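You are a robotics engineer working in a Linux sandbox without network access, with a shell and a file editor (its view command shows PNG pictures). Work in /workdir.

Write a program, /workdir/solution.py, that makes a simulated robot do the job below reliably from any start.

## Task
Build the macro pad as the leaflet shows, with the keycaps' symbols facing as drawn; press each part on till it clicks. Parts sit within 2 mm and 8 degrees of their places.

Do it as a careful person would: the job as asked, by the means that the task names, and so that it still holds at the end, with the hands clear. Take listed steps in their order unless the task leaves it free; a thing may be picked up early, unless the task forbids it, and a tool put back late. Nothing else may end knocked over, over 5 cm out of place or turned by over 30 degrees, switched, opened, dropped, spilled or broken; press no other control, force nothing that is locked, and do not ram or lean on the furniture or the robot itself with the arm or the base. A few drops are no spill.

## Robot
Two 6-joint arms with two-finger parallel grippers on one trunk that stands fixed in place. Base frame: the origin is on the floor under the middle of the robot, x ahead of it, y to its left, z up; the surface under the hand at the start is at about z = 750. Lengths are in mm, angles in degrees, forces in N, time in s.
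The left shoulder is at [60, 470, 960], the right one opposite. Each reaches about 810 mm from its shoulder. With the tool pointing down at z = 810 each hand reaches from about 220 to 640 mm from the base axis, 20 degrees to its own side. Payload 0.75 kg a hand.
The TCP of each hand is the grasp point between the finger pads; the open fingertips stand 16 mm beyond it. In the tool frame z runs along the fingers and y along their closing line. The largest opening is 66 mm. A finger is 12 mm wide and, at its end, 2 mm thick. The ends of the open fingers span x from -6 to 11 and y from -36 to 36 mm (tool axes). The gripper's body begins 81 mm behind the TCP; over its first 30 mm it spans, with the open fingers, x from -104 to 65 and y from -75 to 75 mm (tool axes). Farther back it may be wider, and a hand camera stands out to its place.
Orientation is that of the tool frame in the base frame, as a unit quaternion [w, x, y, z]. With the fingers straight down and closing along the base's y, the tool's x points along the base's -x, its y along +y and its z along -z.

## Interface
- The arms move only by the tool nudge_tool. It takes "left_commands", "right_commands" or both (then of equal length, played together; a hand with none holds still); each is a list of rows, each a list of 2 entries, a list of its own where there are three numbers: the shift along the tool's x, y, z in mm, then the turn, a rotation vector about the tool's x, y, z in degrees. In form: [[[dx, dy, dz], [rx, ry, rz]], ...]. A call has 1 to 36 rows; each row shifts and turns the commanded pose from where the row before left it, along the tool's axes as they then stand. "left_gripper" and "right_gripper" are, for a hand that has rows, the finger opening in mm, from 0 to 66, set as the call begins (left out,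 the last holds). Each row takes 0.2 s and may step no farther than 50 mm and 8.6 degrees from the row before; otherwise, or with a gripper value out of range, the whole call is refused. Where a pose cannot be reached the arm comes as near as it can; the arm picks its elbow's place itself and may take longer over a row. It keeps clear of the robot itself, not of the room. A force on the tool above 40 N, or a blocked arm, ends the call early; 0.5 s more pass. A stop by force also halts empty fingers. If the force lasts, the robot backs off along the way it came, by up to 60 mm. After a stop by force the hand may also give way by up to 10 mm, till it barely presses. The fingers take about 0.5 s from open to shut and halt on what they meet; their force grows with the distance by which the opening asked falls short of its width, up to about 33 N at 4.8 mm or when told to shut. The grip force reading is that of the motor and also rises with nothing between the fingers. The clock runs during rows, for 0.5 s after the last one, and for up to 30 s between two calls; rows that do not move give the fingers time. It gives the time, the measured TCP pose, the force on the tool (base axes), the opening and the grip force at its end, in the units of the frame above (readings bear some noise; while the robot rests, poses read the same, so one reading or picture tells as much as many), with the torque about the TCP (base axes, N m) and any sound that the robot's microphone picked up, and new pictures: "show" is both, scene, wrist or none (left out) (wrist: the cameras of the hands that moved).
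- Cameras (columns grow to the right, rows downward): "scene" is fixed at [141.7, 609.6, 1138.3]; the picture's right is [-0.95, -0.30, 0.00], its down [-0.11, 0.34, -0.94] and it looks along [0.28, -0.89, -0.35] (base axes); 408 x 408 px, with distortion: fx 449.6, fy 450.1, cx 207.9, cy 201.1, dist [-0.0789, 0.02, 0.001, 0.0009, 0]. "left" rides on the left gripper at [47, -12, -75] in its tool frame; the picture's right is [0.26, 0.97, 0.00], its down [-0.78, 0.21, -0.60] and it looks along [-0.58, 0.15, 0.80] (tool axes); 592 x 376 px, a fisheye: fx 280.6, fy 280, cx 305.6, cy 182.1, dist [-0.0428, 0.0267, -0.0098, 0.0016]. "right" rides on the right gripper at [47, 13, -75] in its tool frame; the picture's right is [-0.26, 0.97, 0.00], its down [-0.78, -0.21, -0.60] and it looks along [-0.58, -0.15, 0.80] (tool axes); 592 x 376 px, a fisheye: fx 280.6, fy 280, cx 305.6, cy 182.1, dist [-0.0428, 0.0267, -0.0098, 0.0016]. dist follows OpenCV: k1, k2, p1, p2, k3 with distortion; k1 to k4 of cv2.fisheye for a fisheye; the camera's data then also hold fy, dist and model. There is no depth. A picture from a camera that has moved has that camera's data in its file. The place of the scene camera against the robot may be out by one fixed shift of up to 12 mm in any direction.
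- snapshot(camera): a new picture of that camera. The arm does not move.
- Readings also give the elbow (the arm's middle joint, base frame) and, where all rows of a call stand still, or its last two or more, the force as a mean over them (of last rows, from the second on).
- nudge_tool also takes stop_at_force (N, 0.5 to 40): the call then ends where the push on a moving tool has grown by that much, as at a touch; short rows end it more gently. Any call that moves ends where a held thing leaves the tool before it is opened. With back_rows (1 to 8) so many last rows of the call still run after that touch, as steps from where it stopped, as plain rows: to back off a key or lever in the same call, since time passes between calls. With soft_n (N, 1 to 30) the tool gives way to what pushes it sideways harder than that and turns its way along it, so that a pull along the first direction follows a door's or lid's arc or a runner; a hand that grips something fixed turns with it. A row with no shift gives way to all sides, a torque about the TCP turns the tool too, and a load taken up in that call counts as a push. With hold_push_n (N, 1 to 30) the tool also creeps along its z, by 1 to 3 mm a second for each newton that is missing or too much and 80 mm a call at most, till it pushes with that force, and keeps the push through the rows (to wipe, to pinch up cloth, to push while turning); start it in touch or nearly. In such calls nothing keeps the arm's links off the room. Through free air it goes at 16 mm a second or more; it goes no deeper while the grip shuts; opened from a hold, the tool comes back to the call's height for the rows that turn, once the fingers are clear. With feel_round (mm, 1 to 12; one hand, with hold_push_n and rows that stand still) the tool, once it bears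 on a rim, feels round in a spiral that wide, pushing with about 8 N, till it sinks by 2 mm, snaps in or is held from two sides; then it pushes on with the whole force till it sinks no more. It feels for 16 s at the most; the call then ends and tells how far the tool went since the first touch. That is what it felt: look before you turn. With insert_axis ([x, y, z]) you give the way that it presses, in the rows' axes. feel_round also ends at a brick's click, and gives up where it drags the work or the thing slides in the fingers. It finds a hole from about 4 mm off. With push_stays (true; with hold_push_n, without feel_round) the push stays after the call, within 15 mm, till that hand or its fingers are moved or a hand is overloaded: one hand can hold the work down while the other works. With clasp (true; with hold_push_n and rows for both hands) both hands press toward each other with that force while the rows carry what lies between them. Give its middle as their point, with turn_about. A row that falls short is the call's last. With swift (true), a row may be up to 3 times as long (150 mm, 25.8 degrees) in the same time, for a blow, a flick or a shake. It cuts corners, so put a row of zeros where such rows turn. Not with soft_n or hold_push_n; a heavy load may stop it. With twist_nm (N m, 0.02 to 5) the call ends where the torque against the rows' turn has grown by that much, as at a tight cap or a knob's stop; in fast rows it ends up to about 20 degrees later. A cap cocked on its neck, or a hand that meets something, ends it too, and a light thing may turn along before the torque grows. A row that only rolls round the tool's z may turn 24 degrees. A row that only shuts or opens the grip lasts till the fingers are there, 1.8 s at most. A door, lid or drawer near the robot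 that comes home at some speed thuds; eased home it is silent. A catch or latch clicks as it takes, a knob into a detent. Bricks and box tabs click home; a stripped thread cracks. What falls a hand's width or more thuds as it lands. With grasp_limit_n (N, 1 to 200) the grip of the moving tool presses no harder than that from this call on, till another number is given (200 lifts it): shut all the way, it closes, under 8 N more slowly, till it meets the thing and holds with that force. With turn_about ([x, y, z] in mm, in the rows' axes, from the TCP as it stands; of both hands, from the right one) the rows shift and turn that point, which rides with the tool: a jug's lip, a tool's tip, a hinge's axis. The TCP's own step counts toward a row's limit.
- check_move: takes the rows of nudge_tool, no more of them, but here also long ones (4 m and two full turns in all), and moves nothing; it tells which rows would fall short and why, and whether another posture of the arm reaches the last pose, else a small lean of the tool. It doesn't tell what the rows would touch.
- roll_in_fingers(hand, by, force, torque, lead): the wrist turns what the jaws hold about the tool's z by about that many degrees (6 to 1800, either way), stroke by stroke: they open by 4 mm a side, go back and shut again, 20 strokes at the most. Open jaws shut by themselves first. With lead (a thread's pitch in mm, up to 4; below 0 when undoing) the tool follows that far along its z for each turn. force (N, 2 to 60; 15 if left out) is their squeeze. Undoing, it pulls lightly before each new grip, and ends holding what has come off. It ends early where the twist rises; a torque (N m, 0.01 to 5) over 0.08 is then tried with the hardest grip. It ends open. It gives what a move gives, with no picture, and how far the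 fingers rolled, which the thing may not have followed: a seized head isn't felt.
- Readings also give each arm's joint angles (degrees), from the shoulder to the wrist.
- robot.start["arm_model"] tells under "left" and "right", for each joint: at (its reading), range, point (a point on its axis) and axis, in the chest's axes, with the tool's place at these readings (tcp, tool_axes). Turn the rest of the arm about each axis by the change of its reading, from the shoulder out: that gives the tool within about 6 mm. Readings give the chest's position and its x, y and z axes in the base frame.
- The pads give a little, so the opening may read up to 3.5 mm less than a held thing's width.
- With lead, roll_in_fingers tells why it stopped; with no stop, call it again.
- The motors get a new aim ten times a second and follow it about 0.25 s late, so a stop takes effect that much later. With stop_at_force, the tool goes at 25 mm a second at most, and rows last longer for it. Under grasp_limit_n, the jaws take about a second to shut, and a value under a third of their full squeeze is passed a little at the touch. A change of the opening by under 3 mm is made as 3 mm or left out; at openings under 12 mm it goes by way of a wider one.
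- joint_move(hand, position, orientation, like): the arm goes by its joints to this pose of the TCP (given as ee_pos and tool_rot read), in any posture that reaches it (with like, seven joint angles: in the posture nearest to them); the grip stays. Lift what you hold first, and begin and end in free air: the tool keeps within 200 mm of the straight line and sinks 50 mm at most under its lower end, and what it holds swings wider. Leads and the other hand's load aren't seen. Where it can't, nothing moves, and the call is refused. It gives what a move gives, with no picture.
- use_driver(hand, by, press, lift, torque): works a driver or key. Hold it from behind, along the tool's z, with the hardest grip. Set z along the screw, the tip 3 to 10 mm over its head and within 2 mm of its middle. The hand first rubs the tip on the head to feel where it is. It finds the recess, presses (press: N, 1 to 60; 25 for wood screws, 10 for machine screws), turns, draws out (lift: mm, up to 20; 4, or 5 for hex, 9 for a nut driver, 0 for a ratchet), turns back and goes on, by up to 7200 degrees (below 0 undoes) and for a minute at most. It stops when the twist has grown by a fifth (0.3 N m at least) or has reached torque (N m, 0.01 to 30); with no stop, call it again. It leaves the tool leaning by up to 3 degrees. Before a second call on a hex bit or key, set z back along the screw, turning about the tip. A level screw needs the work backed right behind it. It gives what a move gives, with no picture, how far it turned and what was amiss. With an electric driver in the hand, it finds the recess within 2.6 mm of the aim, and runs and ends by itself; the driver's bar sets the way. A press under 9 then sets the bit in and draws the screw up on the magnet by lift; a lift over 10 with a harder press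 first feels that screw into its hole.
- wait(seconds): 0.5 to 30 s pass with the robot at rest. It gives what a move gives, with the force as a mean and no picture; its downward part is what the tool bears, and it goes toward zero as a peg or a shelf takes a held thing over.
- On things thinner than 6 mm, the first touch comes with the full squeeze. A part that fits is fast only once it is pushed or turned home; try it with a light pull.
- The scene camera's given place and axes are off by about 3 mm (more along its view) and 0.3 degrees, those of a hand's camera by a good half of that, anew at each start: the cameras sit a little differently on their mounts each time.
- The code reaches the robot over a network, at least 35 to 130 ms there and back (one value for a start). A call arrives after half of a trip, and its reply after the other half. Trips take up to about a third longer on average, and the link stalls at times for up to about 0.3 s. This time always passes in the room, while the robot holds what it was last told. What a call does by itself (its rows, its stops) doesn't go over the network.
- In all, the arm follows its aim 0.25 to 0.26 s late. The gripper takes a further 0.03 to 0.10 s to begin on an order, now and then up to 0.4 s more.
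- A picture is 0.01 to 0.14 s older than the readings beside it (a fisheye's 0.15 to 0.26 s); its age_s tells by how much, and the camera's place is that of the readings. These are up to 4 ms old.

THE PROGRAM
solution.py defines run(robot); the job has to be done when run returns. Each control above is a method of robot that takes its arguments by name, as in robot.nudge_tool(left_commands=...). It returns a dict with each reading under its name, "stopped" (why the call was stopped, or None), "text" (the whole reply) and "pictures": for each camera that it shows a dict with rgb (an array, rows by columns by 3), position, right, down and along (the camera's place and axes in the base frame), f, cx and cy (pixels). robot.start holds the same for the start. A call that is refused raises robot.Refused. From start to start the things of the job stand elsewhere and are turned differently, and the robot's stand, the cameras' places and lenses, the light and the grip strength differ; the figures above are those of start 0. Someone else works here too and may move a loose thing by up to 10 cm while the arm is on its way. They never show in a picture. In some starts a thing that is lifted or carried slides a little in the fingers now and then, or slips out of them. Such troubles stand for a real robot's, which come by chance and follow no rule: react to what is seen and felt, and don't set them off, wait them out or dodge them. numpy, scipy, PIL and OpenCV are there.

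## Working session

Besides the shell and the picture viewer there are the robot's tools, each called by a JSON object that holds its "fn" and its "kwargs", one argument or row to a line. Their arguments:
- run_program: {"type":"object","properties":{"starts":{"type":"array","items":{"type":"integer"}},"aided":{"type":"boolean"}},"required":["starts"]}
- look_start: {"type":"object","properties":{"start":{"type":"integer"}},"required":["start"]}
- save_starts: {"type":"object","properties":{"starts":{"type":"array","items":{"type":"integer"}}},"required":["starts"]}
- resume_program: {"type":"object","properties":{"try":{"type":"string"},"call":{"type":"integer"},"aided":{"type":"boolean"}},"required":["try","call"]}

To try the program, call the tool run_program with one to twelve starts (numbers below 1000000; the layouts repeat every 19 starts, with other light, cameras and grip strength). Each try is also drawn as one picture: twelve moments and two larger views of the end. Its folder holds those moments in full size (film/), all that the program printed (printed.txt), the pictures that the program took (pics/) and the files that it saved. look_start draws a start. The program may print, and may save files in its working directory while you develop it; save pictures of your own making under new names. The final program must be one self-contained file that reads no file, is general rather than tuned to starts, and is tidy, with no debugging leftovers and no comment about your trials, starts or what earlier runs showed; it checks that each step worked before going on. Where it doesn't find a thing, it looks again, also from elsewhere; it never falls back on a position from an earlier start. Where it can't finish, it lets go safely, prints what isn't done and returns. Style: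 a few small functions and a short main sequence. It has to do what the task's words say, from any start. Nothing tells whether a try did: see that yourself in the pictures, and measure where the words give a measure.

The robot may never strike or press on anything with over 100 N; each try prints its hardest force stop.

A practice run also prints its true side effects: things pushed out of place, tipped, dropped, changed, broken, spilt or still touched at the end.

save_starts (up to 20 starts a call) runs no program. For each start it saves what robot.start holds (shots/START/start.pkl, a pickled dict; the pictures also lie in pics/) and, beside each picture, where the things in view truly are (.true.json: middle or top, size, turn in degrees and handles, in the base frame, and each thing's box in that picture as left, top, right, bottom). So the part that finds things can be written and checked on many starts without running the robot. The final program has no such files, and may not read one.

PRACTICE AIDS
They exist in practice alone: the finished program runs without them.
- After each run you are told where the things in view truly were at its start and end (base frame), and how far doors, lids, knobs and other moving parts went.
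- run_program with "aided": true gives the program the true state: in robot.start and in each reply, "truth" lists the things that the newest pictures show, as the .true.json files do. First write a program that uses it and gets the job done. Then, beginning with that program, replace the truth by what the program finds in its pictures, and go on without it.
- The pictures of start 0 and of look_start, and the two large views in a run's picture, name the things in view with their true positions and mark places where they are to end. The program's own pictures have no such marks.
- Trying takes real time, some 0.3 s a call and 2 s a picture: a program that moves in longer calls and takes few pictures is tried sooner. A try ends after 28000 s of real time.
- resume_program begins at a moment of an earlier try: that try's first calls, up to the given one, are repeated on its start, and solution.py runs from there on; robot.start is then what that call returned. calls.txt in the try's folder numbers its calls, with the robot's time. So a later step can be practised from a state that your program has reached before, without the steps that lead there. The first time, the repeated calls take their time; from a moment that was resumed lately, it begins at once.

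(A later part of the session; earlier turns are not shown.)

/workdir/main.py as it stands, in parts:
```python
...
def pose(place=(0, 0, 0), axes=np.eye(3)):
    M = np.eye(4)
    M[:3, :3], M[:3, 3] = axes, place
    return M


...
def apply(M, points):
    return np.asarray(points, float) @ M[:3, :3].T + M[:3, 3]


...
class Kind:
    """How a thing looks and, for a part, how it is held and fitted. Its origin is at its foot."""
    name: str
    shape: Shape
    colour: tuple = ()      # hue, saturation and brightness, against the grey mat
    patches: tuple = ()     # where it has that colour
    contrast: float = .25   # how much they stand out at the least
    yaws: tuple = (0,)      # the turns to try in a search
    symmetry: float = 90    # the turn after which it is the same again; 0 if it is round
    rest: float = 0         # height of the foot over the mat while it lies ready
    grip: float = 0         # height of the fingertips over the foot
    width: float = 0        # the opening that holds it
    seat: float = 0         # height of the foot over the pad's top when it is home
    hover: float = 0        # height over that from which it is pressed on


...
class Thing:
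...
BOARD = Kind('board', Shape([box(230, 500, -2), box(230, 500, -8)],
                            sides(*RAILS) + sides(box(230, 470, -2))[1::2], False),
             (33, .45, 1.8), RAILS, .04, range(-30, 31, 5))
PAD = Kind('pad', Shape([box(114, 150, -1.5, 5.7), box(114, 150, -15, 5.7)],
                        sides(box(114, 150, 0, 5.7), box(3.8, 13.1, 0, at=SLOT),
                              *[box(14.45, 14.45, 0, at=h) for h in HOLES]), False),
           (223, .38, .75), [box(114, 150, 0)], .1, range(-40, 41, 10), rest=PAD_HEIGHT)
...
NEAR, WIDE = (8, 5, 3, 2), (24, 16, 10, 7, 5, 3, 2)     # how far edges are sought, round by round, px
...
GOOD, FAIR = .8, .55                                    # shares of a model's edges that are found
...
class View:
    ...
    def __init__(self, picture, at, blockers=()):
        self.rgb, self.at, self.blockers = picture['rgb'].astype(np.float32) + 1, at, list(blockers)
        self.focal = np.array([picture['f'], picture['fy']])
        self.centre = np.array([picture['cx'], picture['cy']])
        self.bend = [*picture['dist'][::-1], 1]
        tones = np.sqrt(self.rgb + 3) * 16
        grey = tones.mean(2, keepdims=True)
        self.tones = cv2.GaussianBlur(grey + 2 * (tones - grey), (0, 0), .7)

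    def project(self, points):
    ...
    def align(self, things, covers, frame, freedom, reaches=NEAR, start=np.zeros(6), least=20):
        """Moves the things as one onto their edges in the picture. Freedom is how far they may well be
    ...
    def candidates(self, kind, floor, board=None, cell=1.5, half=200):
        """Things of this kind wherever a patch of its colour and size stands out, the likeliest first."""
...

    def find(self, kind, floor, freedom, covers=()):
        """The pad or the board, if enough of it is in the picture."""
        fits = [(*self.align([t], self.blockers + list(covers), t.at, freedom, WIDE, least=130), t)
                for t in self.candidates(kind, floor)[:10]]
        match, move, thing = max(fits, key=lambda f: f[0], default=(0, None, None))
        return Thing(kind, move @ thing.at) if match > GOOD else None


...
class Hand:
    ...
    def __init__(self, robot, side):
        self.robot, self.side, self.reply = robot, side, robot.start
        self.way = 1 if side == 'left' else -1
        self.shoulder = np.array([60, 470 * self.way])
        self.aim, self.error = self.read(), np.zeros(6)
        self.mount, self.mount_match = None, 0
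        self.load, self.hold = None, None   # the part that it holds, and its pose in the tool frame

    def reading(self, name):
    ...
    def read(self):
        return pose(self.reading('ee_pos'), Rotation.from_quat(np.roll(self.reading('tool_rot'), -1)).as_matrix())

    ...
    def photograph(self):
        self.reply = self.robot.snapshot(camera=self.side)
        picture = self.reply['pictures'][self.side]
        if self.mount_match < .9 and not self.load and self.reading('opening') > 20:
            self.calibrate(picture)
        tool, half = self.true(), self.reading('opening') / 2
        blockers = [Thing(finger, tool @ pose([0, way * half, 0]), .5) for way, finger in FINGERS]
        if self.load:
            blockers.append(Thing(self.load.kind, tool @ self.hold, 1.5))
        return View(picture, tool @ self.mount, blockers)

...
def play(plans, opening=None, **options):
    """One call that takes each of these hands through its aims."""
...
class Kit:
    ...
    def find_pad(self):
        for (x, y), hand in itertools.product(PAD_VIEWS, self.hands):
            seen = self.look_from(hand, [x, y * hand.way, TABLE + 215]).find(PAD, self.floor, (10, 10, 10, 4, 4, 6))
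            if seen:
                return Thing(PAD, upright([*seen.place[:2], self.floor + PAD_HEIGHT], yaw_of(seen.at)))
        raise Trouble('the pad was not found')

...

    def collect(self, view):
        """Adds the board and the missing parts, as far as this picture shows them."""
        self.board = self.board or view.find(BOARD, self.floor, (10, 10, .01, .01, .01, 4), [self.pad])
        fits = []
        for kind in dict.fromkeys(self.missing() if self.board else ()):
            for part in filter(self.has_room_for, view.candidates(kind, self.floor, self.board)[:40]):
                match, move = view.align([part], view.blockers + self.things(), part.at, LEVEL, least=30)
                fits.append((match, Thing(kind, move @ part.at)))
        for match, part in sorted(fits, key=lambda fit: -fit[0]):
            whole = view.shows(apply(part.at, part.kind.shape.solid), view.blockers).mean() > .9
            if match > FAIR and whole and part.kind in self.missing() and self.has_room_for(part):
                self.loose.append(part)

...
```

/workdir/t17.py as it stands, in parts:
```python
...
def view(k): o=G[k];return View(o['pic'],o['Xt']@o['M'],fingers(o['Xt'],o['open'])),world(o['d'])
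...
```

```bash
cd /workdir && cat t18.py; echo ------; cat t16.py; echo -----; cat t14.py; echo ----; cat t13.py; echo; cat t11.py
```

```text
from dv import *
DS=pickle.load(open('ds.pkl','rb'));V=[]
for o in DS:
    if o['tag'] not in('B','B2','C','C2') or o['q']<.7: continue
    v=View(o['pic'],o['Xt']@o['M'],fingers(o['Xt'],o['open']));V.append((v,world(o['d'])))
def ev(name):
    Q={};E={}
    for v,W in V:
        for t in W:
            if t.kind not in(BOARD,PAD) and not v.shows(apply(t.at,t.kind.shape.solid),v.blockers).all(): continue
            q,D=v.align([t],v.blockers+[w for w in W if w is not t and t.kind in(BOARD,PAD)],t.at,LEVEL,start=np.array([.7,-.7,0,0,0,0]))
            if q: n=t.kind.name.split()[0];n='col' if n in('red','orange','green','teal','blue') else n;Q.setdefault(n,[]).append(q);E.setdefault(n,[]).append(norm(gap(D@t.at,t.at)[:2]))
    print(name.ljust(14),' '.join(f'{k[:4]} {np.percentile(Q[k],5):.2f}/{np.mean(Q[k]):.2f}/{np.mean(E[k]):.2f}' for k in sorted(Q)))
ev('now')
for a,b,c in[(1,100,8),(1,160,8),(.6,100,8),(.6,160,20),(1,250,30),(.7,130,3),(.5,200,10)]:
    for v,W in V:
        L=np.log(v.rgb+c);v.tones=cv2.GaussianBlur(a*16*np.sqrt(v.rgb+3).mean(2,keepdims=True)+b*(L-L.mean(2,keepdims=True)),(0,0),.7)
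    ev(str((a,b,c)))
------
from dv import *
DS=pickle.load(open('ds.pkl','rb'));G={(o['run'][4:],o['h'][0],o['tag']):o for o in DS}
def view(k): o=G[k];return View(o['pic'],o['Xt']@o['M'],fingers(o['Xt'],o['open'])),world(o['d'])
ims=[]
for k in [('start0','l','C2'),('start15','r','C2')]:
    v,W=view(k);C=v.candidates(BOARD,758)
    for t in C[:10]+[W[0]]:
        q,D=v.align([t],v.blockers+[W[1]],t.at,(10,10,.01,.01,.01,4),WIDE);print(gap(t.at,W[0].at)[[0,1,5]],round(q,2),gap(D@t.at,W[0].at)[[0,1,5]])
        if abs(gap(D@t.at,W[0].at)[0]+25)<2: bad=Thing(BOARD,D@t.at)
    ims.append(draw(v,[bad],v.blockers,sc=1.3))
sheet(ims,2)
for k,i in [(('start1','r','C'),14),(('start18','r','C'),14),(('start6','r','C'),14),(('start0','l','C'),18),(('start15','l','C'),18),(('start0','l','C'),6),(('start0','l','B'),8),(('start0','l','C'),19),(('start6','l','C2'),19),(('start0','r','B'),20),(('start16','r','B'),20)]:
    v,W=view(k);t=W[i];g=v.grey(W[0]);u=v.project(apply(t.at,t.kind.patches[0]*[.4,.4,1])).round().astype(int);c=np.median(v.rgb[u[:,1],u[:,0]],0)/g
    t.kind.contrast=.1;C=[x for x in v.candidates(t.kind,758,W[0]) if norm(x.place-t.place)<8]
    print(k,t.kind.name,cv2.cvtColor(np.float32([[c]]),cv2.COLOR_RGB2HSV)[0,0],len(C),[round(v.align([x],v.blockers,x.at,LEVEL)[0],2) for x in C[:3]],v.align([t],v.blockers,t.at,LEVEL)[0])
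-----
from dv import *
DS=pickle.load(open('ds.pkl','rb'));Q={};ims={}
for o in DS:
    if o['tag'] not in('B','B2','C','C2') or o['q']<.7: continue
    v=View(o['pic'],o['Xt']@o['M'],fingers(o['Xt'],o['open']));W=world(o['d'])
    for t in W[2:]:
        if not v.shows(apply(t.at,t.kind.shape.solid),v.blockers).all(): continue
        cov=v.blockers+[w for w in W if w is not t]
        q,D=v.align([t],cov,t.at,LEVEL);Q.setdefault(t.kind.name,[]).append(q)
        if o['tag']=='B2' or t.kind is SWITCH and o['tag']=='C': ims.setdefault(t.kind.name,[]).append(text(draw(v,[Thing(t.kind,D@t.at)],cov,t.place+8*UP,40,3),f'{o["run"][4:]} {q:.2f}'))
for k,q in Q.items(): print(k,len(q),np.percentile(q,[0,10,25,50,90]))
sheet(sum([ims[k][:12:2][:6] for k in ('small knob','large knob','display','white keycap','switch') if k in ims],[]),6)
----
from main import *
import pickle,time
np.set_printoptions(suppress=True, precision=1, linewidth=200)
cv2.setNumThreads(1)
from core import world0
DS=pickle.load(open('ds.pkl','rb'))
def fingers(X,op): return [Thing(k,X@pose([0,w*op/2,0]),.5) for w,k in FINGERS]
class R: start={f'{h}_{k}':v for h in('left','right') for k,v in(('ee_pos',[0,0,0]),('tool_rot',[1,0,0,0]))}
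for o in DS:
    if o['tag'] not in('B','C','C2') or o['q']<.7: continue
    v=View(o['pic'],o['Xt']@o['M'],fingers(o['Xt'],o['open']));k=Kit(R);k.pad=Thing(PAD,pose(o['d']+[395,-90,775.8]));t=time.time()
    k.collect(v);W=world0(o['d'][:2]);bad=[];got=[]
    for p in k.loose:
        n=min(W,key=lambda n:norm(W[n].at[:2,3]-p.place[:2]));e=norm(W[n].at[:2,3]-p.place[:2]);got.append(n)
        if e>1.2 or not({'gold':'small','silver':'large'}.get(n,'switch' if n[1] in '01234567' else n) in p.kind.name) or (p.kind.symmetry and abs(yaw_of(p.at))>3): bad.append((p.kind.name,n,round(e,1),round(yaw_of(p.at))))
    vis=[n for n,w in W.items() if n!='pad' and v.shows(apply(w.at,w.shape.solid),v.blockers).all()]
    print(o['run'][4:],o['h'][0],o['tag'],k.board and gap(k.board.at,pose(o['d']+[375,-90,758]))[[0,1,5]],len(got),'missed',[n for n in vis if n not in got],'bad',bad,round(time.time()-t,1))

from main import *
import pickle,time,glob
np.set_printoptions(suppress=True, precision=2, linewidth=200)
cv2.setNumThreads(1)
from core import nominal_mount,world0
from scipy.spatial.transform import Rotation
def fingers(X,op): return [Thing(k,X@pose([0,w*op/2,0]),.5) for w,k in FINGERS]
OFF={0:(0,0),11:(0,0),14:(0,0),1:(150,50),10:(150,50),2:(100,0),4:(100,0),3:(50,-49),5:(50,0),6:(0,-49),7:(0,101),8:(0,50),9:(50,50),17:(50,50),12:(50,100),13:(150,0),15:(100,100),16:(0,150),18:(-50,50)}
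def findpad(v):
    best=0,None;C=v.candidates(PAD,758,v.grey(None))
    for i,t in enumerate(C[:8]):
        q,D=v.align([t],t.at,(10,10,10,4,4,6),WIDE)
        if q>best[0]: best=q,D@t.at,i,len(v.samples([Thing(PAD,D@t.at)],[])[0])
        if q>GOOD: break
    return best
if __name__=='__main__':
  for i in range(19):
    s=pickle.load(open(f'shots/{i}/start.pkl','rb'));out=[]
    for h in ('left','right'):
        X=pose(s[h+'_ee_pos'],Rotation.from_quat(np.roll(s[h+'_tool_rot'],-1)).as_matrix())
        v=View(s['pictures'][h],X@nominal_mount(h),fingers(X,66));t=time.time();b=findpad(v)
        out.append((round(float(b[0]),2),None if b[1] is None else gap(b[1],pose(np.r_[OFF[i],0]+[395,-90,775.8])).round().tolist(),b[2:],round(time.time()-t,1)))
    print(i,out)
  for o in pickle.load(open('ds.pkl','rb')):
    if o['tag'] in('B','A66'):
        v=View(o['pic'],o['X']@nominal_mount(o['h']),fingers(o['X'],o['open']));b=findpad(v)
        print(o['run'],o['h'],o['tag'],round(float(b[0]),2),None if b[1] is None else gap(b[1],pose(o['d']+[395,-90,775.8])).round().tolist(),b[2:])
```

```bash
cd /workdir && python - <<'EOF'
s=open('main.py').read()
s=s.replace("""        tones = np.sqrt(self.rgb + 3) * 16
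        grey = tones.mean(2, keepdims=True)
        self.tones = cv2.GaussianBlur(grey + 2 * (tones - grey), (0, 0), .7)
""","""        light, tint = np.sqrt(self.rgb + 3).mean(2, keepdims=True), np.log(self.rgb + 30)
        self.tones = cv2.GaussianBlur(16 * light + 250 * (tint - tint.mean(2, keepdims=True)), (0, 0), .7)
""")
s=s.replace("contrast: float = .25 ","contrast: float = .1  ")
s=s.replace("""        self.board = self.board or view.find(BOARD, self.floor, (10, 10, .01, .01, .01, 4), [self.pad])
""","""        self.board = self.board or self.find_board(view)
""")
s=s.replace("""    def collect(self, view):""","""    def find_board(self, view):
        \"\"\"A rail alone leaves open where along it the board lies, so several places are tried.\"\"\"
        rough = [t for t in view.candidates(BOARD, self.floor)
                 if (np.abs(apply(inv(t.at), self.pad.place)[:2]) < [130, 200]).all()]
        starts = [Thing(BOARD, t.at @ pose([x, 0, 0])) for t in rough[:3] for x in range(-60, 61, 20)]
        return view.best_of(starts, [self.pad], (10, 10, .01, .01, .01, 4), .92)

    def collect(self, view):""")
s=s.replace("""    def find(self, kind, floor, freedom, covers=()):
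        \"\"\"The pad or the board, if enough of it is in the picture.\"\"\"
        fits = [(*self.align([t], self.blockers + list(covers), t.at, freedom, WIDE, least=130), t)
                for t in self.candidates(kind, floor)[:10]]
        match, move, thing = max(fits, key=lambda f: f[0], default=(0, None, None))
        return Thing(kind, move @ thing.at) if match > GOOD else None
""","""    def best_of(self, starts, covers, freedom, needed):
        \"\"\"A large thing where it matches best, if enough of it is in the picture.\"\"\"
        fits = [(*self.align([t], self.blockers + covers, t.at, freedom, WIDE, least=130), t) for t in starts]
        match, move, thing = max(fits, key=lambda f: f[0], default=(0, None, None))
        return Thing(thing.kind, move @ thing.at) if match > needed else None

    def find_pad(self, floor):
        return self.best_of(self.candidates(PAD, floor)[:10], [], (10, 10, 10, 4, 4, 6), GOOD)
""")
s=s.replace(".find(PAD, self.floor, (10, 10, 10, 4, 4, 6))",".find_pad(self.floor)")
s=s.replace("self.load, self.hold = None, None   # the part that it holds, and its pose in the tool frame","self.load, self.hold = None, None   # the part that it holds, and its pose in the tool frame\n        self.lean = None")
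open('main.py','w').write(s)
EOF
python t13.py 2>&1 | tail -50
```

```text
start0 l B [-0.01 -0.24 -0.06] 5 missed ['gold'] bad [] 1.1
start0 l C [-0.07 -0.22 -0.01] 7 missed ['gold'] bad [] 1.2
start0 l C2 [-0.05 -0.15  0.01] 7 missed [] bad [] 1.1
start0 r B [-0.18  0.54  0.05] 5 missed ['display'] bad [] 1.0
start0 r C [-0.24  0.39  0.09] 6 missed [] bad [] 1.1
start0 r C2 [ 0.19 -0.01 -0.04] 5 missed [] bad [] 1.0
start1 l B [ 0.53 -0.25  0.06] 1 missed ['s4', 'gold', 'display'] bad [] 1.1
start1 l C [ 0.47 -0.37  0.08] 6 missed ['gold'] bad [] 1.1
start1 l C2 [-0.58 -0.32 -0.06] 7 missed [] bad [] 1.1
start1 r B [-0.22  0.9  -0.01] 2 missed ['display'] bad [] 1.0
start1 r C None 0 missed ['orange', 'white', 'blue', 'purple', 'yellow', 'red'] bad [] 0.5
start1 r C2 [-0.04 -0.17  0.04] 5 missed [] bad [] 1.1
start13 l B [ 0.48 -0.09  0.01] 2 missed ['gold'] bad [('display', 'display', np.float64(2.8), 0)] 1.1
start13 l C [ 0.06 -0.23  0.01] 6 missed [] bad [] 1.2
start13 l C2 [ 0.01 -0.17  0.05] 7 missed [] bad [] 1.1
start13 r B [ 0.04  0.6  -0.08] 2 missed ['display'] bad [] 1.0
start13 r C [-0.35  0.67  0.09] 6 missed [] bad [] 1.1
start13 r C2 [-0.21 -0.05  0.05] 5 missed [] bad [] 1.0
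start15 l B [ 0.28 -0.08 -0.03] 5 missed ['gold'] bad [] 1.1
start15 l C [ 0.05 -0.21  0.01] 8 missed ['gold'] bad [] 1.2
start15 l C2 [-0.28 -0.24 -0.04] 7 missed [] bad [] 1.2
start15 r B [-0.51  0.55  0.13] 5 missed ['display'] bad [] 1.1
start15 r C [-0.18  0.42  0.03] 6 missed [] bad [] 1.1
start15 r C2 [ 0.07 -0.04 -0.03] 4 missed [] bad [] 1.0
start16 l B [-0.06 -0.13 -0.03] 6 missed [] bad [] 1.2
start16 l C [-0.08 -0.2   0.02] 8 missed ['gold'] bad [('display', 'display', np.float64(3.7), 0)] 1.2
start16 l C2 [-0.13 -0.16 -0.02] 8 missed [] bad [] 1.2
start16 r B [-0.06  0.67  0.02] 5 missed ['display'] bad [] 1.1
start16 r C [-0.26  0.41  0.07] 6 missed [] bad [] 1.1
start16 r C2 [ 0.08 -0.06 -0.01] 5 missed [] bad [] 1.1
start18 l B [-0.   -0.17 -0.01] 7 missed ['silver'] bad [] 1.2
start18 l C [ 0.08 -0.23  0.06] 8 missed [] bad [] 1.1
start18 l C2 [-0.46 -0.3  -0.03] 6 missed ['silver'] bad [] 1.0
start18 r B [-0.19  0.58  0.03] 5 missed ['display'] bad [] 1.1
start18 r C None 0 missed ['orange', 'white', 'blue', 'purple', 'yellow', 'red'] bad [] 0.5
start18 r C2 [ 0.27 -0.18 -0.05] 6 missed [] bad [] 1.1
start3 l B [ 0.09 -0.09  0.01] 7 missed [] bad [] 1.0
start3 l C None 0 missed ['s0', 's3', 's4', 's5', 's6', 's7', 'gold', 'silver'] bad [] 0.5
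start3 l C2 [-0.11 -0.25 -0.  ] 5 missed [] bad [] 1.1
start3 r B [-0.23  0.58  0.08] 5 missed ['display'] bad [] 1.1
start3 r C [-0.13  0.52  0.02] 6 missed [] bad [] 1.1
start3 r C2 [ 0.12 -0.01 -0.02] 5 missed [] bad [] 1.0
start6 l B [ 0.07 -0.24 -0.02] 7 missed [] bad [] 1.1
start6 l C [ 0.14 -0.22  0.04] 8 missed [] bad [] 1.2
start6 l C2 [-0.38 -0.38 -0.  ] 6 missed ['silver'] bad [] 1.1
start6 r B [-0.36  0.98  0.27] 5 missed ['display'] bad [] 1.0
start6 r C [ 0.07  0.71 -0.02] 6 missed [] bad [] 1.2
start6 r C2 None 0 missed ['blue', 'teal', 'purple', 'yellow', 'red'] bad [] 0.5
```

```bash
cd /workdir && cat main.py dev.py > solution.py && python -c "import solution"
```

```text
(no output)
```

{"fn": "run_program", "kwargs": {
  "starts": [7,13],
  "aided": true
}}

```text
start 7: the program crashed; ended at 8 s after 3 calls; force stops 0; side effects: none; picture: runs/025_start7/film.png
truly, at the start (base frame, mm): key switch middle [435.0, 226.0, 768.0], turned -90.0 degrees; key switch middle [435.0, 191.0, 768.0], turned -90.0 degrees; key switch middle [435.0, 156.0, 768.0], turned -90.0 degrees; key switch middle [435.0, 121.0, 768.0], turned -90.0 degrees; key switch middle [375.0, 226.0, 768.0], turned -90.0 degrees; key switch middle [375.0, 191.0, 768.0], turned -90.0 degrees; key switch middle [375.0, 156.0, 768.0], turned -90.0 degrees; key switch middle [375.0, 121.0, 768.0], turned -90.0 degrees; red keycap middle [387.0, -201.0, 764.0], turned -90.0 degrees; orange keycap middle [447.0, -103.0, 764.0], turned -90.0 degrees; yellow keycap middle [327.0, -152.0, 764.0], turned -90.0 degrees; green keycap middle [447.0, -201.0, 764.0], turned -90.0 degrees; teal keycap middle [447.0, -152.0, 764.0], turned -90.0 degrees; blue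 keycap middle [327.0, -103.0, 764.0], turned -90.0 degrees; purple keycap middle [387.0, -152.0, 764.0], turned -90.0 degrees; white keycap middle [387.0, -103.0, 764.0], turned -90.0 degrees
truly, at the end (base frame, mm): key switch middle [435.0, 226.0, 768.0], turned -90.0 degrees; key switch middle [435.0, 191.0, 768.0], turned -90.0 degrees; key switch middle [435.0, 156.0, 768.0], turned -90.0 degrees; key switch middle [435.0, 121.0, 768.0], turned -90.0 degrees; key switch middle [375.0, 226.0, 768.0], turned -90.0 degrees; key switch middle [375.0, 191.0, 768.0], turned -90.0 degrees; key switch middle [375.0, 156.0, 768.0], turned -90.0 degrees; key switch middle [375.0, 121.0, 768.0], turned -90.0 degrees; red keycap middle [387.0, -201.0, 764.0], turned -90.0 degrees; orange keycap middle [447.0, -103.0, 764.0], turned -90.0 degrees; yellow keycap middle [327.0, -152.0, 764.0], turned -90.0 degrees; green keycap middle [447.0, -201.0, 764.0], turned -90.0 degrees; teal keycap middle [447.0, -152.0, 764.0], turned -90.0 degrees; blue keycap middle [327.0, -103.0, 764.0], turned -90.0 degrees; purple keycap middle [387.0, -152.0, 764.0], turned -90.0 degrees; white keycap middle [387.0, -103.0, 764.0], turned -90.0 degrees
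cpu 0
Traceback (most recent call last):
  File "solution.py", line 904, in run
    try: _run(robot)
         ~~~~^^^^^^^
  File "solution.py", line 831, in run
    kit.survey()
    ~~~~~~~~~~^^
  File "solution.py", line 861, in g
    r = f(*a, **k)
  File "solution.py", line 601, in survey
    self.pad = self.find_pad()
               ~~~~~~~~~~~~~^^
  File "solution.py", line 619, in find_pad
    seen = self.look_from(hand, [x, y * hand.way, TABLE + 215]).find_pad(self.floor)
           ~~~~~~~~~~~~~~^^^^^^^^^^^^^^^^^^^^^^^^^^^^^^^^^^^^^^
  File "solution.py", line 577, in look_from
    return hand.photograph()
           ~~~~~~~~~~~~~~~^^
  File "solution.py", line 861, in g
    r = f(*a, **k)
  File "solution.py", line 479, in photograph
    if self.mount_match < .9 and not self.load and self.reading('opening') > 20:
                                                   ~~~~~~~~~~~~^^^^^^^^^^^
  File "solution.py", line 395, in reading
    return self.reply[f'{self.side}_{name}']
           ~~~~~~~~~~^^^^^^^^^^^^^^^^^^^^^^^
KeyError: 'right_opening'

start 13: the program crashed; ended at 8 s after 3 calls; force stops 0; side effects: none; picture: runs/025_start13/film.png
truly, at the start (base frame, mm): key switch middle [585.0, 125.0, 768.0], turned -90.0 degrees; key switch middle [585.0, 90.0, 768.0], turned -90.0 degrees; key switch middle [585.0, 55.0, 768.0], turned -90.0 degrees; key switch middle [585.0, 20.0, 768.0], turned -90.0 degrees; key switch middle [525.0, 125.0, 768.0], turned -90.0 degrees; key switch middle [525.0, 90.0, 768.0], turned -90.0 degrees; key switch middle [525.0, 55.0, 768.0], turned -90.0 degrees; key switch middle [525.0, 20.0, 768.0], turned -90.0 degrees; red keycap middle [537.0, -301.0, 764.0], turned -90.0 degrees; orange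 keycap middle [597.0, -203.0, 764.0], turned -90.0 degrees; yellow keycap middle [477.0, -252.0, 764.0], turned -90.0 degrees; green keycap middle [597.0, -301.0, 764.0], turned -90.0 degrees; teal keycap middle [597.0, -252.0, 764.0], turned -90.0 degrees; blue keycap middle [477.0, -203.0, 764.0], turned -90.0 degrees; purple keycap middle [537.0, -252.0, 764.0], turned -90.0 degrees; white keycap middle [537.0, -203.0, 764.0], turned -90.0 degrees
truly, at the end (base frame, mm): key switch middle [585.0, 125.0, 768.0], turned -90.0 degrees; key switch middle [585.0, 90.0, 768.0], turned -90.0 degrees; key switch middle [585.0, 55.0, 768.0], turned -90.0 degrees; key switch middle [585.0, 20.0, 768.0], turned -90.0 degrees; key switch middle [525.0, 125.0, 768.0], turned -90.0 degrees; key switch middle [525.0, 90.0, 768.0], turned -90.0 degrees; key switch middle [525.0, 55.0, 768.0], turned -90.0 degrees; key switch middle [525.0, 20.0, 768.0], turned -90.0 degrees; red keycap middle [537.0, -301.0, 764.0], turned -90.0 degrees; orange keycap middle [597.0, -203.0, 764.0], turned -90.0 degrees; yellow keycap middle [477.0, -252.0, 764.0], turned -90.0 degrees; green keycap middle [597.0, -301.0, 764.0], turned -90.0 degrees; teal keycap middle [597.0, -252.0, 764.0], turned -90.0 degrees; blue keycap middle [477.0, -203.0, 764.0], turned -90.0 degrees; purple keycap middle [537.0, -252.0, 764.0], turned -90.0 degrees; white keycap middle [537.0, -203.0, 764.0], turned -90.0 degrees
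cpu 0
Traceback (most recent call last):
  File "solution.py", line 904, in run
    try: _run(robot)
         ~~~~^^^^^^^
  File "solution.py", line 831, in run
    kit.survey()
    ~~~~~~~~~~^^
  File "solution.py", line 861, in g
    r = f(*a, **k)
  File "solution.py", line 601, in survey
    self.pad = self.find_pad()
               ~~~~~~~~~~~~~^^
  File "solution.py", line 619, in find_pad
    seen = self.look_from(hand, [x, y * hand.way, TABLE + 215]).find_pad(self.floor)
           ~~~~~~~~~~~~~~^^^^^^^^^^^^^^^^^^^^^^^^^^^^^^^^^^^^^^
  File "solution.py", line 577, in look_from
    return hand.photograph()
           ~~~~~~~~~~~~~~~^^
  File "solution.py", line 861, in g
    r = f(*a, **k)
  File "solution.py", line 479, in photograph
    if self.mount_match < .9 and not self.load and self.reading('opening') > 20:
                                                   ~~~~~~~~~~~~^^^^^^^^^^^
  File "solution.py", line 395, in reading
    return self.reply[f'{self.side}_{name}']
           ~~~~~~~~~~^^^^^^^^^^^^^^^^^^^^^^^
KeyError: 'right_opening'
```

```bash
cd /workdir && python - <<'EOF'
s=open('main.py').read()
s=s.replace("""        self.reply = self.robot.snapshot(camera=self.side)
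        picture = self.reply['pictures'][self.side]
""","""        picture = play({self: [self.aim]}, show='wrist')['pictures'][self.side]
""")
open('main.py','w').write(s)
EOF
cat main.py dev.py > solution.py
```

```text
(no output)
```

{"fn": "run_program", "kwargs": {
  "starts": [7,13],
  "aided": true
}}

```text
start 7: the program ran to its end; ended at 779 s after 574 calls; force stops 1, the hardest at 46 N; side effects: pad switch0 is still touched; picture: runs/026_start7/film.png
truly, at the start (base frame, mm): key switch middle [435.0, 226.0, 768.0], turned -90.0 degrees; key switch middle [435.0, 191.0, 768.0], turned -90.0 degrees; key switch middle [435.0, 156.0, 768.0], turned -90.0 degrees; key switch middle [435.0, 121.0, 768.0], turned -90.0 degrees; key switch middle [375.0, 226.0, 768.0], turned -90.0 degrees; key switch middle [375.0, 191.0, 768.0], turned -90.0 degrees; key switch middle [375.0, 156.0, 768.0], turned -90.0 degrees; key switch middle [375.0, 121.0, 768.0], turned -90.0 degrees; red keycap middle [387.0, -201.0, 764.0], turned -90.0 degrees; orange keycap middle [447.0, -103.0, 764.0], turned -90.0 degrees; yellow keycap middle [327.0, -152.0, 764.0], turned -90.0 degrees; green keycap middle [447.0, -201.0, 764.0], turned -90.0 degrees; teal keycap middle [447.0, -152.0, 764.0], turned -90.0 degrees; blue keycap middle [327.0, -103.0, 764.0], turned -90.0 degrees; purple keycap middle [387.0, -152.0, 764.0], turned -90.0 degrees; white keycap middle [387.0, -103.0, 764.0], turned -90.0 degrees
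truly, at the end (base frame, mm): key switch middle [334.0, 337.0, 937.0], turned -88.0 degrees; key switch middle [395.0, 70.0, 777.0], turned -89.0 degrees; key switch middle [353.0, 11.0, 777.0], turned -88.0 degrees; key switch middle [396.0, 13.0, 777.0], turned -88.0 degrees; key switch middle [371.0, 225.0, 768.0], turned -89.0 degrees; key switch middle [371.0, 190.0, 768.0], turned -89.0 degrees; key switch middle [395.0, 51.0, 777.0], turned -89.0 degrees; key switch middle [396.0, 32.0, 777.0], turned -88.0 degrees; red keycap middle [388.0, -201.0, 764.0], turned -89.0 degrees; orange keycap middle [447.0, -103.0, 764.0], turned -89.0 degrees; yellow keycap middle [328.0, -153.0, 764.0], turned -89.0 degrees; green keycap middle [448.0, -201.0, 764.0], turned -89.0 degrees; teal keycap middle [448.0, -152.0, 764.0], turned -89.0 degrees; blue keycap middle [327.0, -104.0, 764.0], turned -89.0 degrees; purple keycap middle [388.0, -152.0, 764.0], turned -89.0 degrees; white keycap middle [387.0, -103.0, 764.0], turned -89.0 degrees
 was not found
   TEXT stops so far: 1, the hardest at 46 N
   TEXT stops so far: 1, the hardest at 46 N
   TEXT stops so far: 1, the hardest at 46 N
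   TEXT stops so far: 1, the hardest at 46 N
   TEXT stops so far: 1, the hardest at 46 N
   TEXT stops so far: 1, the hardest at 46 N
   TEXT stops so far: 1, the hardest at 46 N
   TEXT stops so far: 1, the hardest at 46 N
   TEXT stops so far: 1, the hardest at 46 N
   TEXT stops so far: 1, the hardest at 46 N
   TEXT stops so far: 1, the hardest at 46 N
   TEXT stops so far: 1, the hardest at 46 N
   TEXT stops so far: 1, the hardest at 46 N
   TEXT stops so far: 1, the hardest at 46 N
   TEXT stops so far: 1, the hardest at 46 N
   TEXT stops so far: 1, the hardest at 46 N
   TEXT stops so far: 1, the hardest at 46 N
   TEXT stops so far: 1, the hardest at 46 N
   TEXT stops so far: 1, the hardest at 46 N
   TEXT stops so far: 1, the hardest at 46 N
   TEXT stops so far: 1, the hardest at 46 N
   TEXT stops so far: 1, the hardest at 46 N
   TEXT stops so far: 1, the hardest at 46 N
   TEXT stops so far: 1, the hardest at 46 N
   TEXT stops so far: 1, the hardest at 46 N
   TEXT stops so far: 1, the hardest at 46 N
   TEXT stops so far: 1, the hardest at 46 N
   TEXT stops so far: 1, the hardest at 46 N
   TEXT stops so far: 1, the hardest at 46 N
  collect#124 right [] board True missing 10 [ 3.6  7.7  3.5  2.4 -1.4  1.7]
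   TEXT stops so far: 1, the hardest at 46 N
   TEXT stops so far: 1, the hardest at 46 N
  collect#125 right [0.83] board True missing 5 [ 3.8  5.5  0.9  2.1 -1.6  1.9]
   TEXT stops so far: 1, the hardest at 46 N
   TEXT stops so far: 1, the hardest at 46 N
  collect#126 right [0.8] board True missing 4 [ 3.4  6.2  0.4  2.1 -1.7  1.7]
   TEXT stops so far: 1, the hardest at 46 N
   TEXT stops so far: 1, the hardest at 46 N
   TEXT stops so far: 1, the hardest at 46 N
   TEXT stops so far: 1, the hardest at 46 N
   TEXT stops so far: 1, the hardest at 46 N
   TEXT stops so far: 1, the hardest at 46 N
   TEXT stops so far: 1, the hardest at 46 N
   TEXT stops so far: 1, the hardest at 46 N
   TEXT stops so far: 1, the hardest at 46 N
   TEXT stops so far: 1, the hardest at 46 N
   TEXT stops so far: 1, the hardest at 46 N
Trying again: the board was not found
   TEXT stops so far: 1, the hardest at 46 N
Not fitted: switch, switch, switch, green keycap, yellow keycap, orange keycap, red keycap, white keycap, purple keycap, blue keycap, teal keycap, display, small knob, large knob
cpu 34

start 13: the program crashed; ended at 470 s after 260 calls; force stops 0; side effects: none; picture: runs/026_start13/film.png
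truly, at the start (base frame, mm): key switch middle [585.0, 125.0, 768.0], turned -90.0 degrees; key switch middle [585.0, 90.0, 768.0], turned -90.0 degrees; key switch middle [585.0, 55.0, 768.0], turned -90.0 degrees; key switch middle [585.0, 20.0, 768.0], turned -90.0 degrees; key switch middle [525.0, 125.0, 768.0], turned -90.0 degrees; key switch middle [525.0, 90.0, 768.0], turned -90.0 degrees; key switch middle [525.0, 55.0, 768.0], turned -90.0 degrees; key switch middle [525.0, 20.0, 768.0], turned -90.0 degrees; red keycap middle [537.0, -301.0, 764.0], turned -90.0 degrees; orange keycap middle [597.0, -203.0, 764.0], turned -90.0 degrees; yellow keycap middle [477.0, -252.0, 764.0], turned -90.0 degrees; green keycap middle [597.0, -301.0, 764.0], turned -90.0 degrees; teal keycap middle [597.0, -252.0, 764.0], turned -90.0 degrees; blue keycap middle [477.0, -203.0, 764.0], turned -90.0 degrees; purple keycap middle [537.0, -252.0, 764.0], turned -90.0 degrees; white keycap middle [537.0, -203.0, 764.0], turned -90.0 degrees
truly, at the end (base frame, mm): key switch middle [504.0, 202.0, 768.0], turned -90.0 degrees; key switch middle [505.0, 167.0, 768.0], turned -90.0 degrees; key switch middle [505.0, 132.0, 768.0], turned -90.0 degrees; key switch middle [506.0, 97.0, 768.0], turned -90.0 degrees; key switch middle [444.0, 201.0, 768.0], turned -89.0 degrees; key switch middle [444.0, 166.0, 768.0], turned -89.0 degrees; key switch middle [445.0, 131.0, 768.0], turned -89.0 degrees; key switch middle [446.0, 96.0, 768.0], turned -89.0 degrees; yellow keycap middle [403.0, -178.0, 764.0], turned -89.0 degrees; green keycap middle [525.0, -227.0, 764.0], turned -89.0 degrees; blue keycap middle [402.0, -129.0, 764.0], turned -89.0 degrees; small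 knob middle [380.0, 135.0, 766.0], turned -89.0 degrees; small display middle [369.0, 4.0, 767.0], turned -89.0 degrees; macro pad case middle [468.0, -15.0, 774.0], turned -89.0 degrees; grey project board middle [447.0, -14.0, 761.0], turned -89.0 degrees; microfibre cloth middle [532.0, 398.0, 753.0], its own corners [[429.0, 505.0, 753.0], [423.0, 301.0, 753.0], [629.0, 294.0, 753.0], [635.0, 499.0, 754.0]], 100% lying open
-244.8   27.8]
     settle 4 [0.09 0.04 0.09]
  look#78 t=421 [0.71, 0.69] err [-1.3 -1.5  5.   0.2  1.1  0.2] board [452.3 -63.5 760. ] 2.2 tip [-48.1 240.6  76.5]
  look#79 t=424 [0.76, 0.92] err [-2.1  2.9 -1.4 -4.2 -0.6  0.1] board [452.2 -63.5 760. ] 2.2 tip [-44.2 242.5  29.4]
     settle 3 [ 0.77  0.1  -0.98]
  BOTH [([385.0, -309.9, 783.2], [1.6, 0.1, 3.4], 11.8), ([408.2, 178.9, 783.3], [3.8, -1.5, 10.9], 11.8)]
  BOTH [([388.7, -291.0, 782.7], [-11.9, -17.1, 12.1], 11.8), ([405.3, 198.5, 783.0], [12.2, -15.9, -0.3], 11.8)]
  BOTH [([389.5, -272.7, 782.7], [-9.1, -18.9, 12.3], 11.8), ([407.1, 217.0, 782.9], [9.8, -13.4, 2.3], 11.8)]
  BOTH [([389.5, -272.6, 782.7], [-5.7, -19.2, 9.3], 11.8), ([407.1, 217.2, 782.9], [3.4, -8.6, 3.4], 11.8)]
  BOTH [([389.4, -272.5, 782.7], [1.3, -18.0, 9.6], 11.8), ([407.1, 217.4, 782.9], [-0.8, -7.3, 2.2], 11.8)]
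  BOTH [([382.1, -256.0, 782.7], [0.8, -9.6, 6.2], 29.4), ([407.2, 217.4, 783.1], [-1.9, 1.3, -0.7], 27.8)]
SLID [-68.65  53.3    0.  ]
===== 0 switch (6, -5.075000000000003)
  look#80 t=452 [0.33, 0.68] err [-2.1  2.9 -1.4 -4.2 -0.6  0.1] switch [502.4 122.3 761. ] 0.2 tip [ 2.4 -2.7 75.5]
  look#81 t=455 [0.31, 0.67] err [-2.1  2.9 -1.4 -4.2 -0.6  0.1] switch [501.7 128.7 761. ] 0.2 tip [  3.3 -11.3  31. ]
     settle 4 [ 0.18 -0.03 -0.81]
  look#82 t=460 [0.27, 0.72] err [-2.1  2.9 -1.4 -4.2 -0.6  0.1] switch [501.6 130.4 761. ] 0.4 tip [-0.1 -4.5 10.1]
     settle 1 [ 0.13  0.95 -0.01]
  look#83 t=462 [0.21, 0.62] err [-2.1  2.9 -1.4 -4.2 -0.6  0.1] switch [501.6 130.6 761. ] -0.1 tip [-0.2 -4.1  9.2]
Trying again: the switch was not gripped
SLIDE [ 64.65 -53.3   -0.  ]
cpu 25
Traceback (most recent call last):
  File "solution.py", line 903, in run
    try: _run(robot)
         ~~~~^^^^^^^
  File "solution.py", line 840, in run
    slide_board(kit, -kit.slid - [4, 0, 0])
    ~~~~~~~~~~~^^^^^^^^^^^^^^^^^^^^^^^^^^^^
  File "solution.py", line 860, in g
    r = f(*a, **k)
  File "solution.py", line 722, in slide_board
    kit.look(hand, [kit.board])
    ~~~~~~~~^^^^^^^^^^^^^^^^^^^
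  File "solution.py", line 860, in g
    r = f(*a, **k)
  File "solution.py", line 593, in look
    raise Trouble(f'the {group[0].kind.name} is not where it was')
<run_path>.Trouble: the board is not where it was
```

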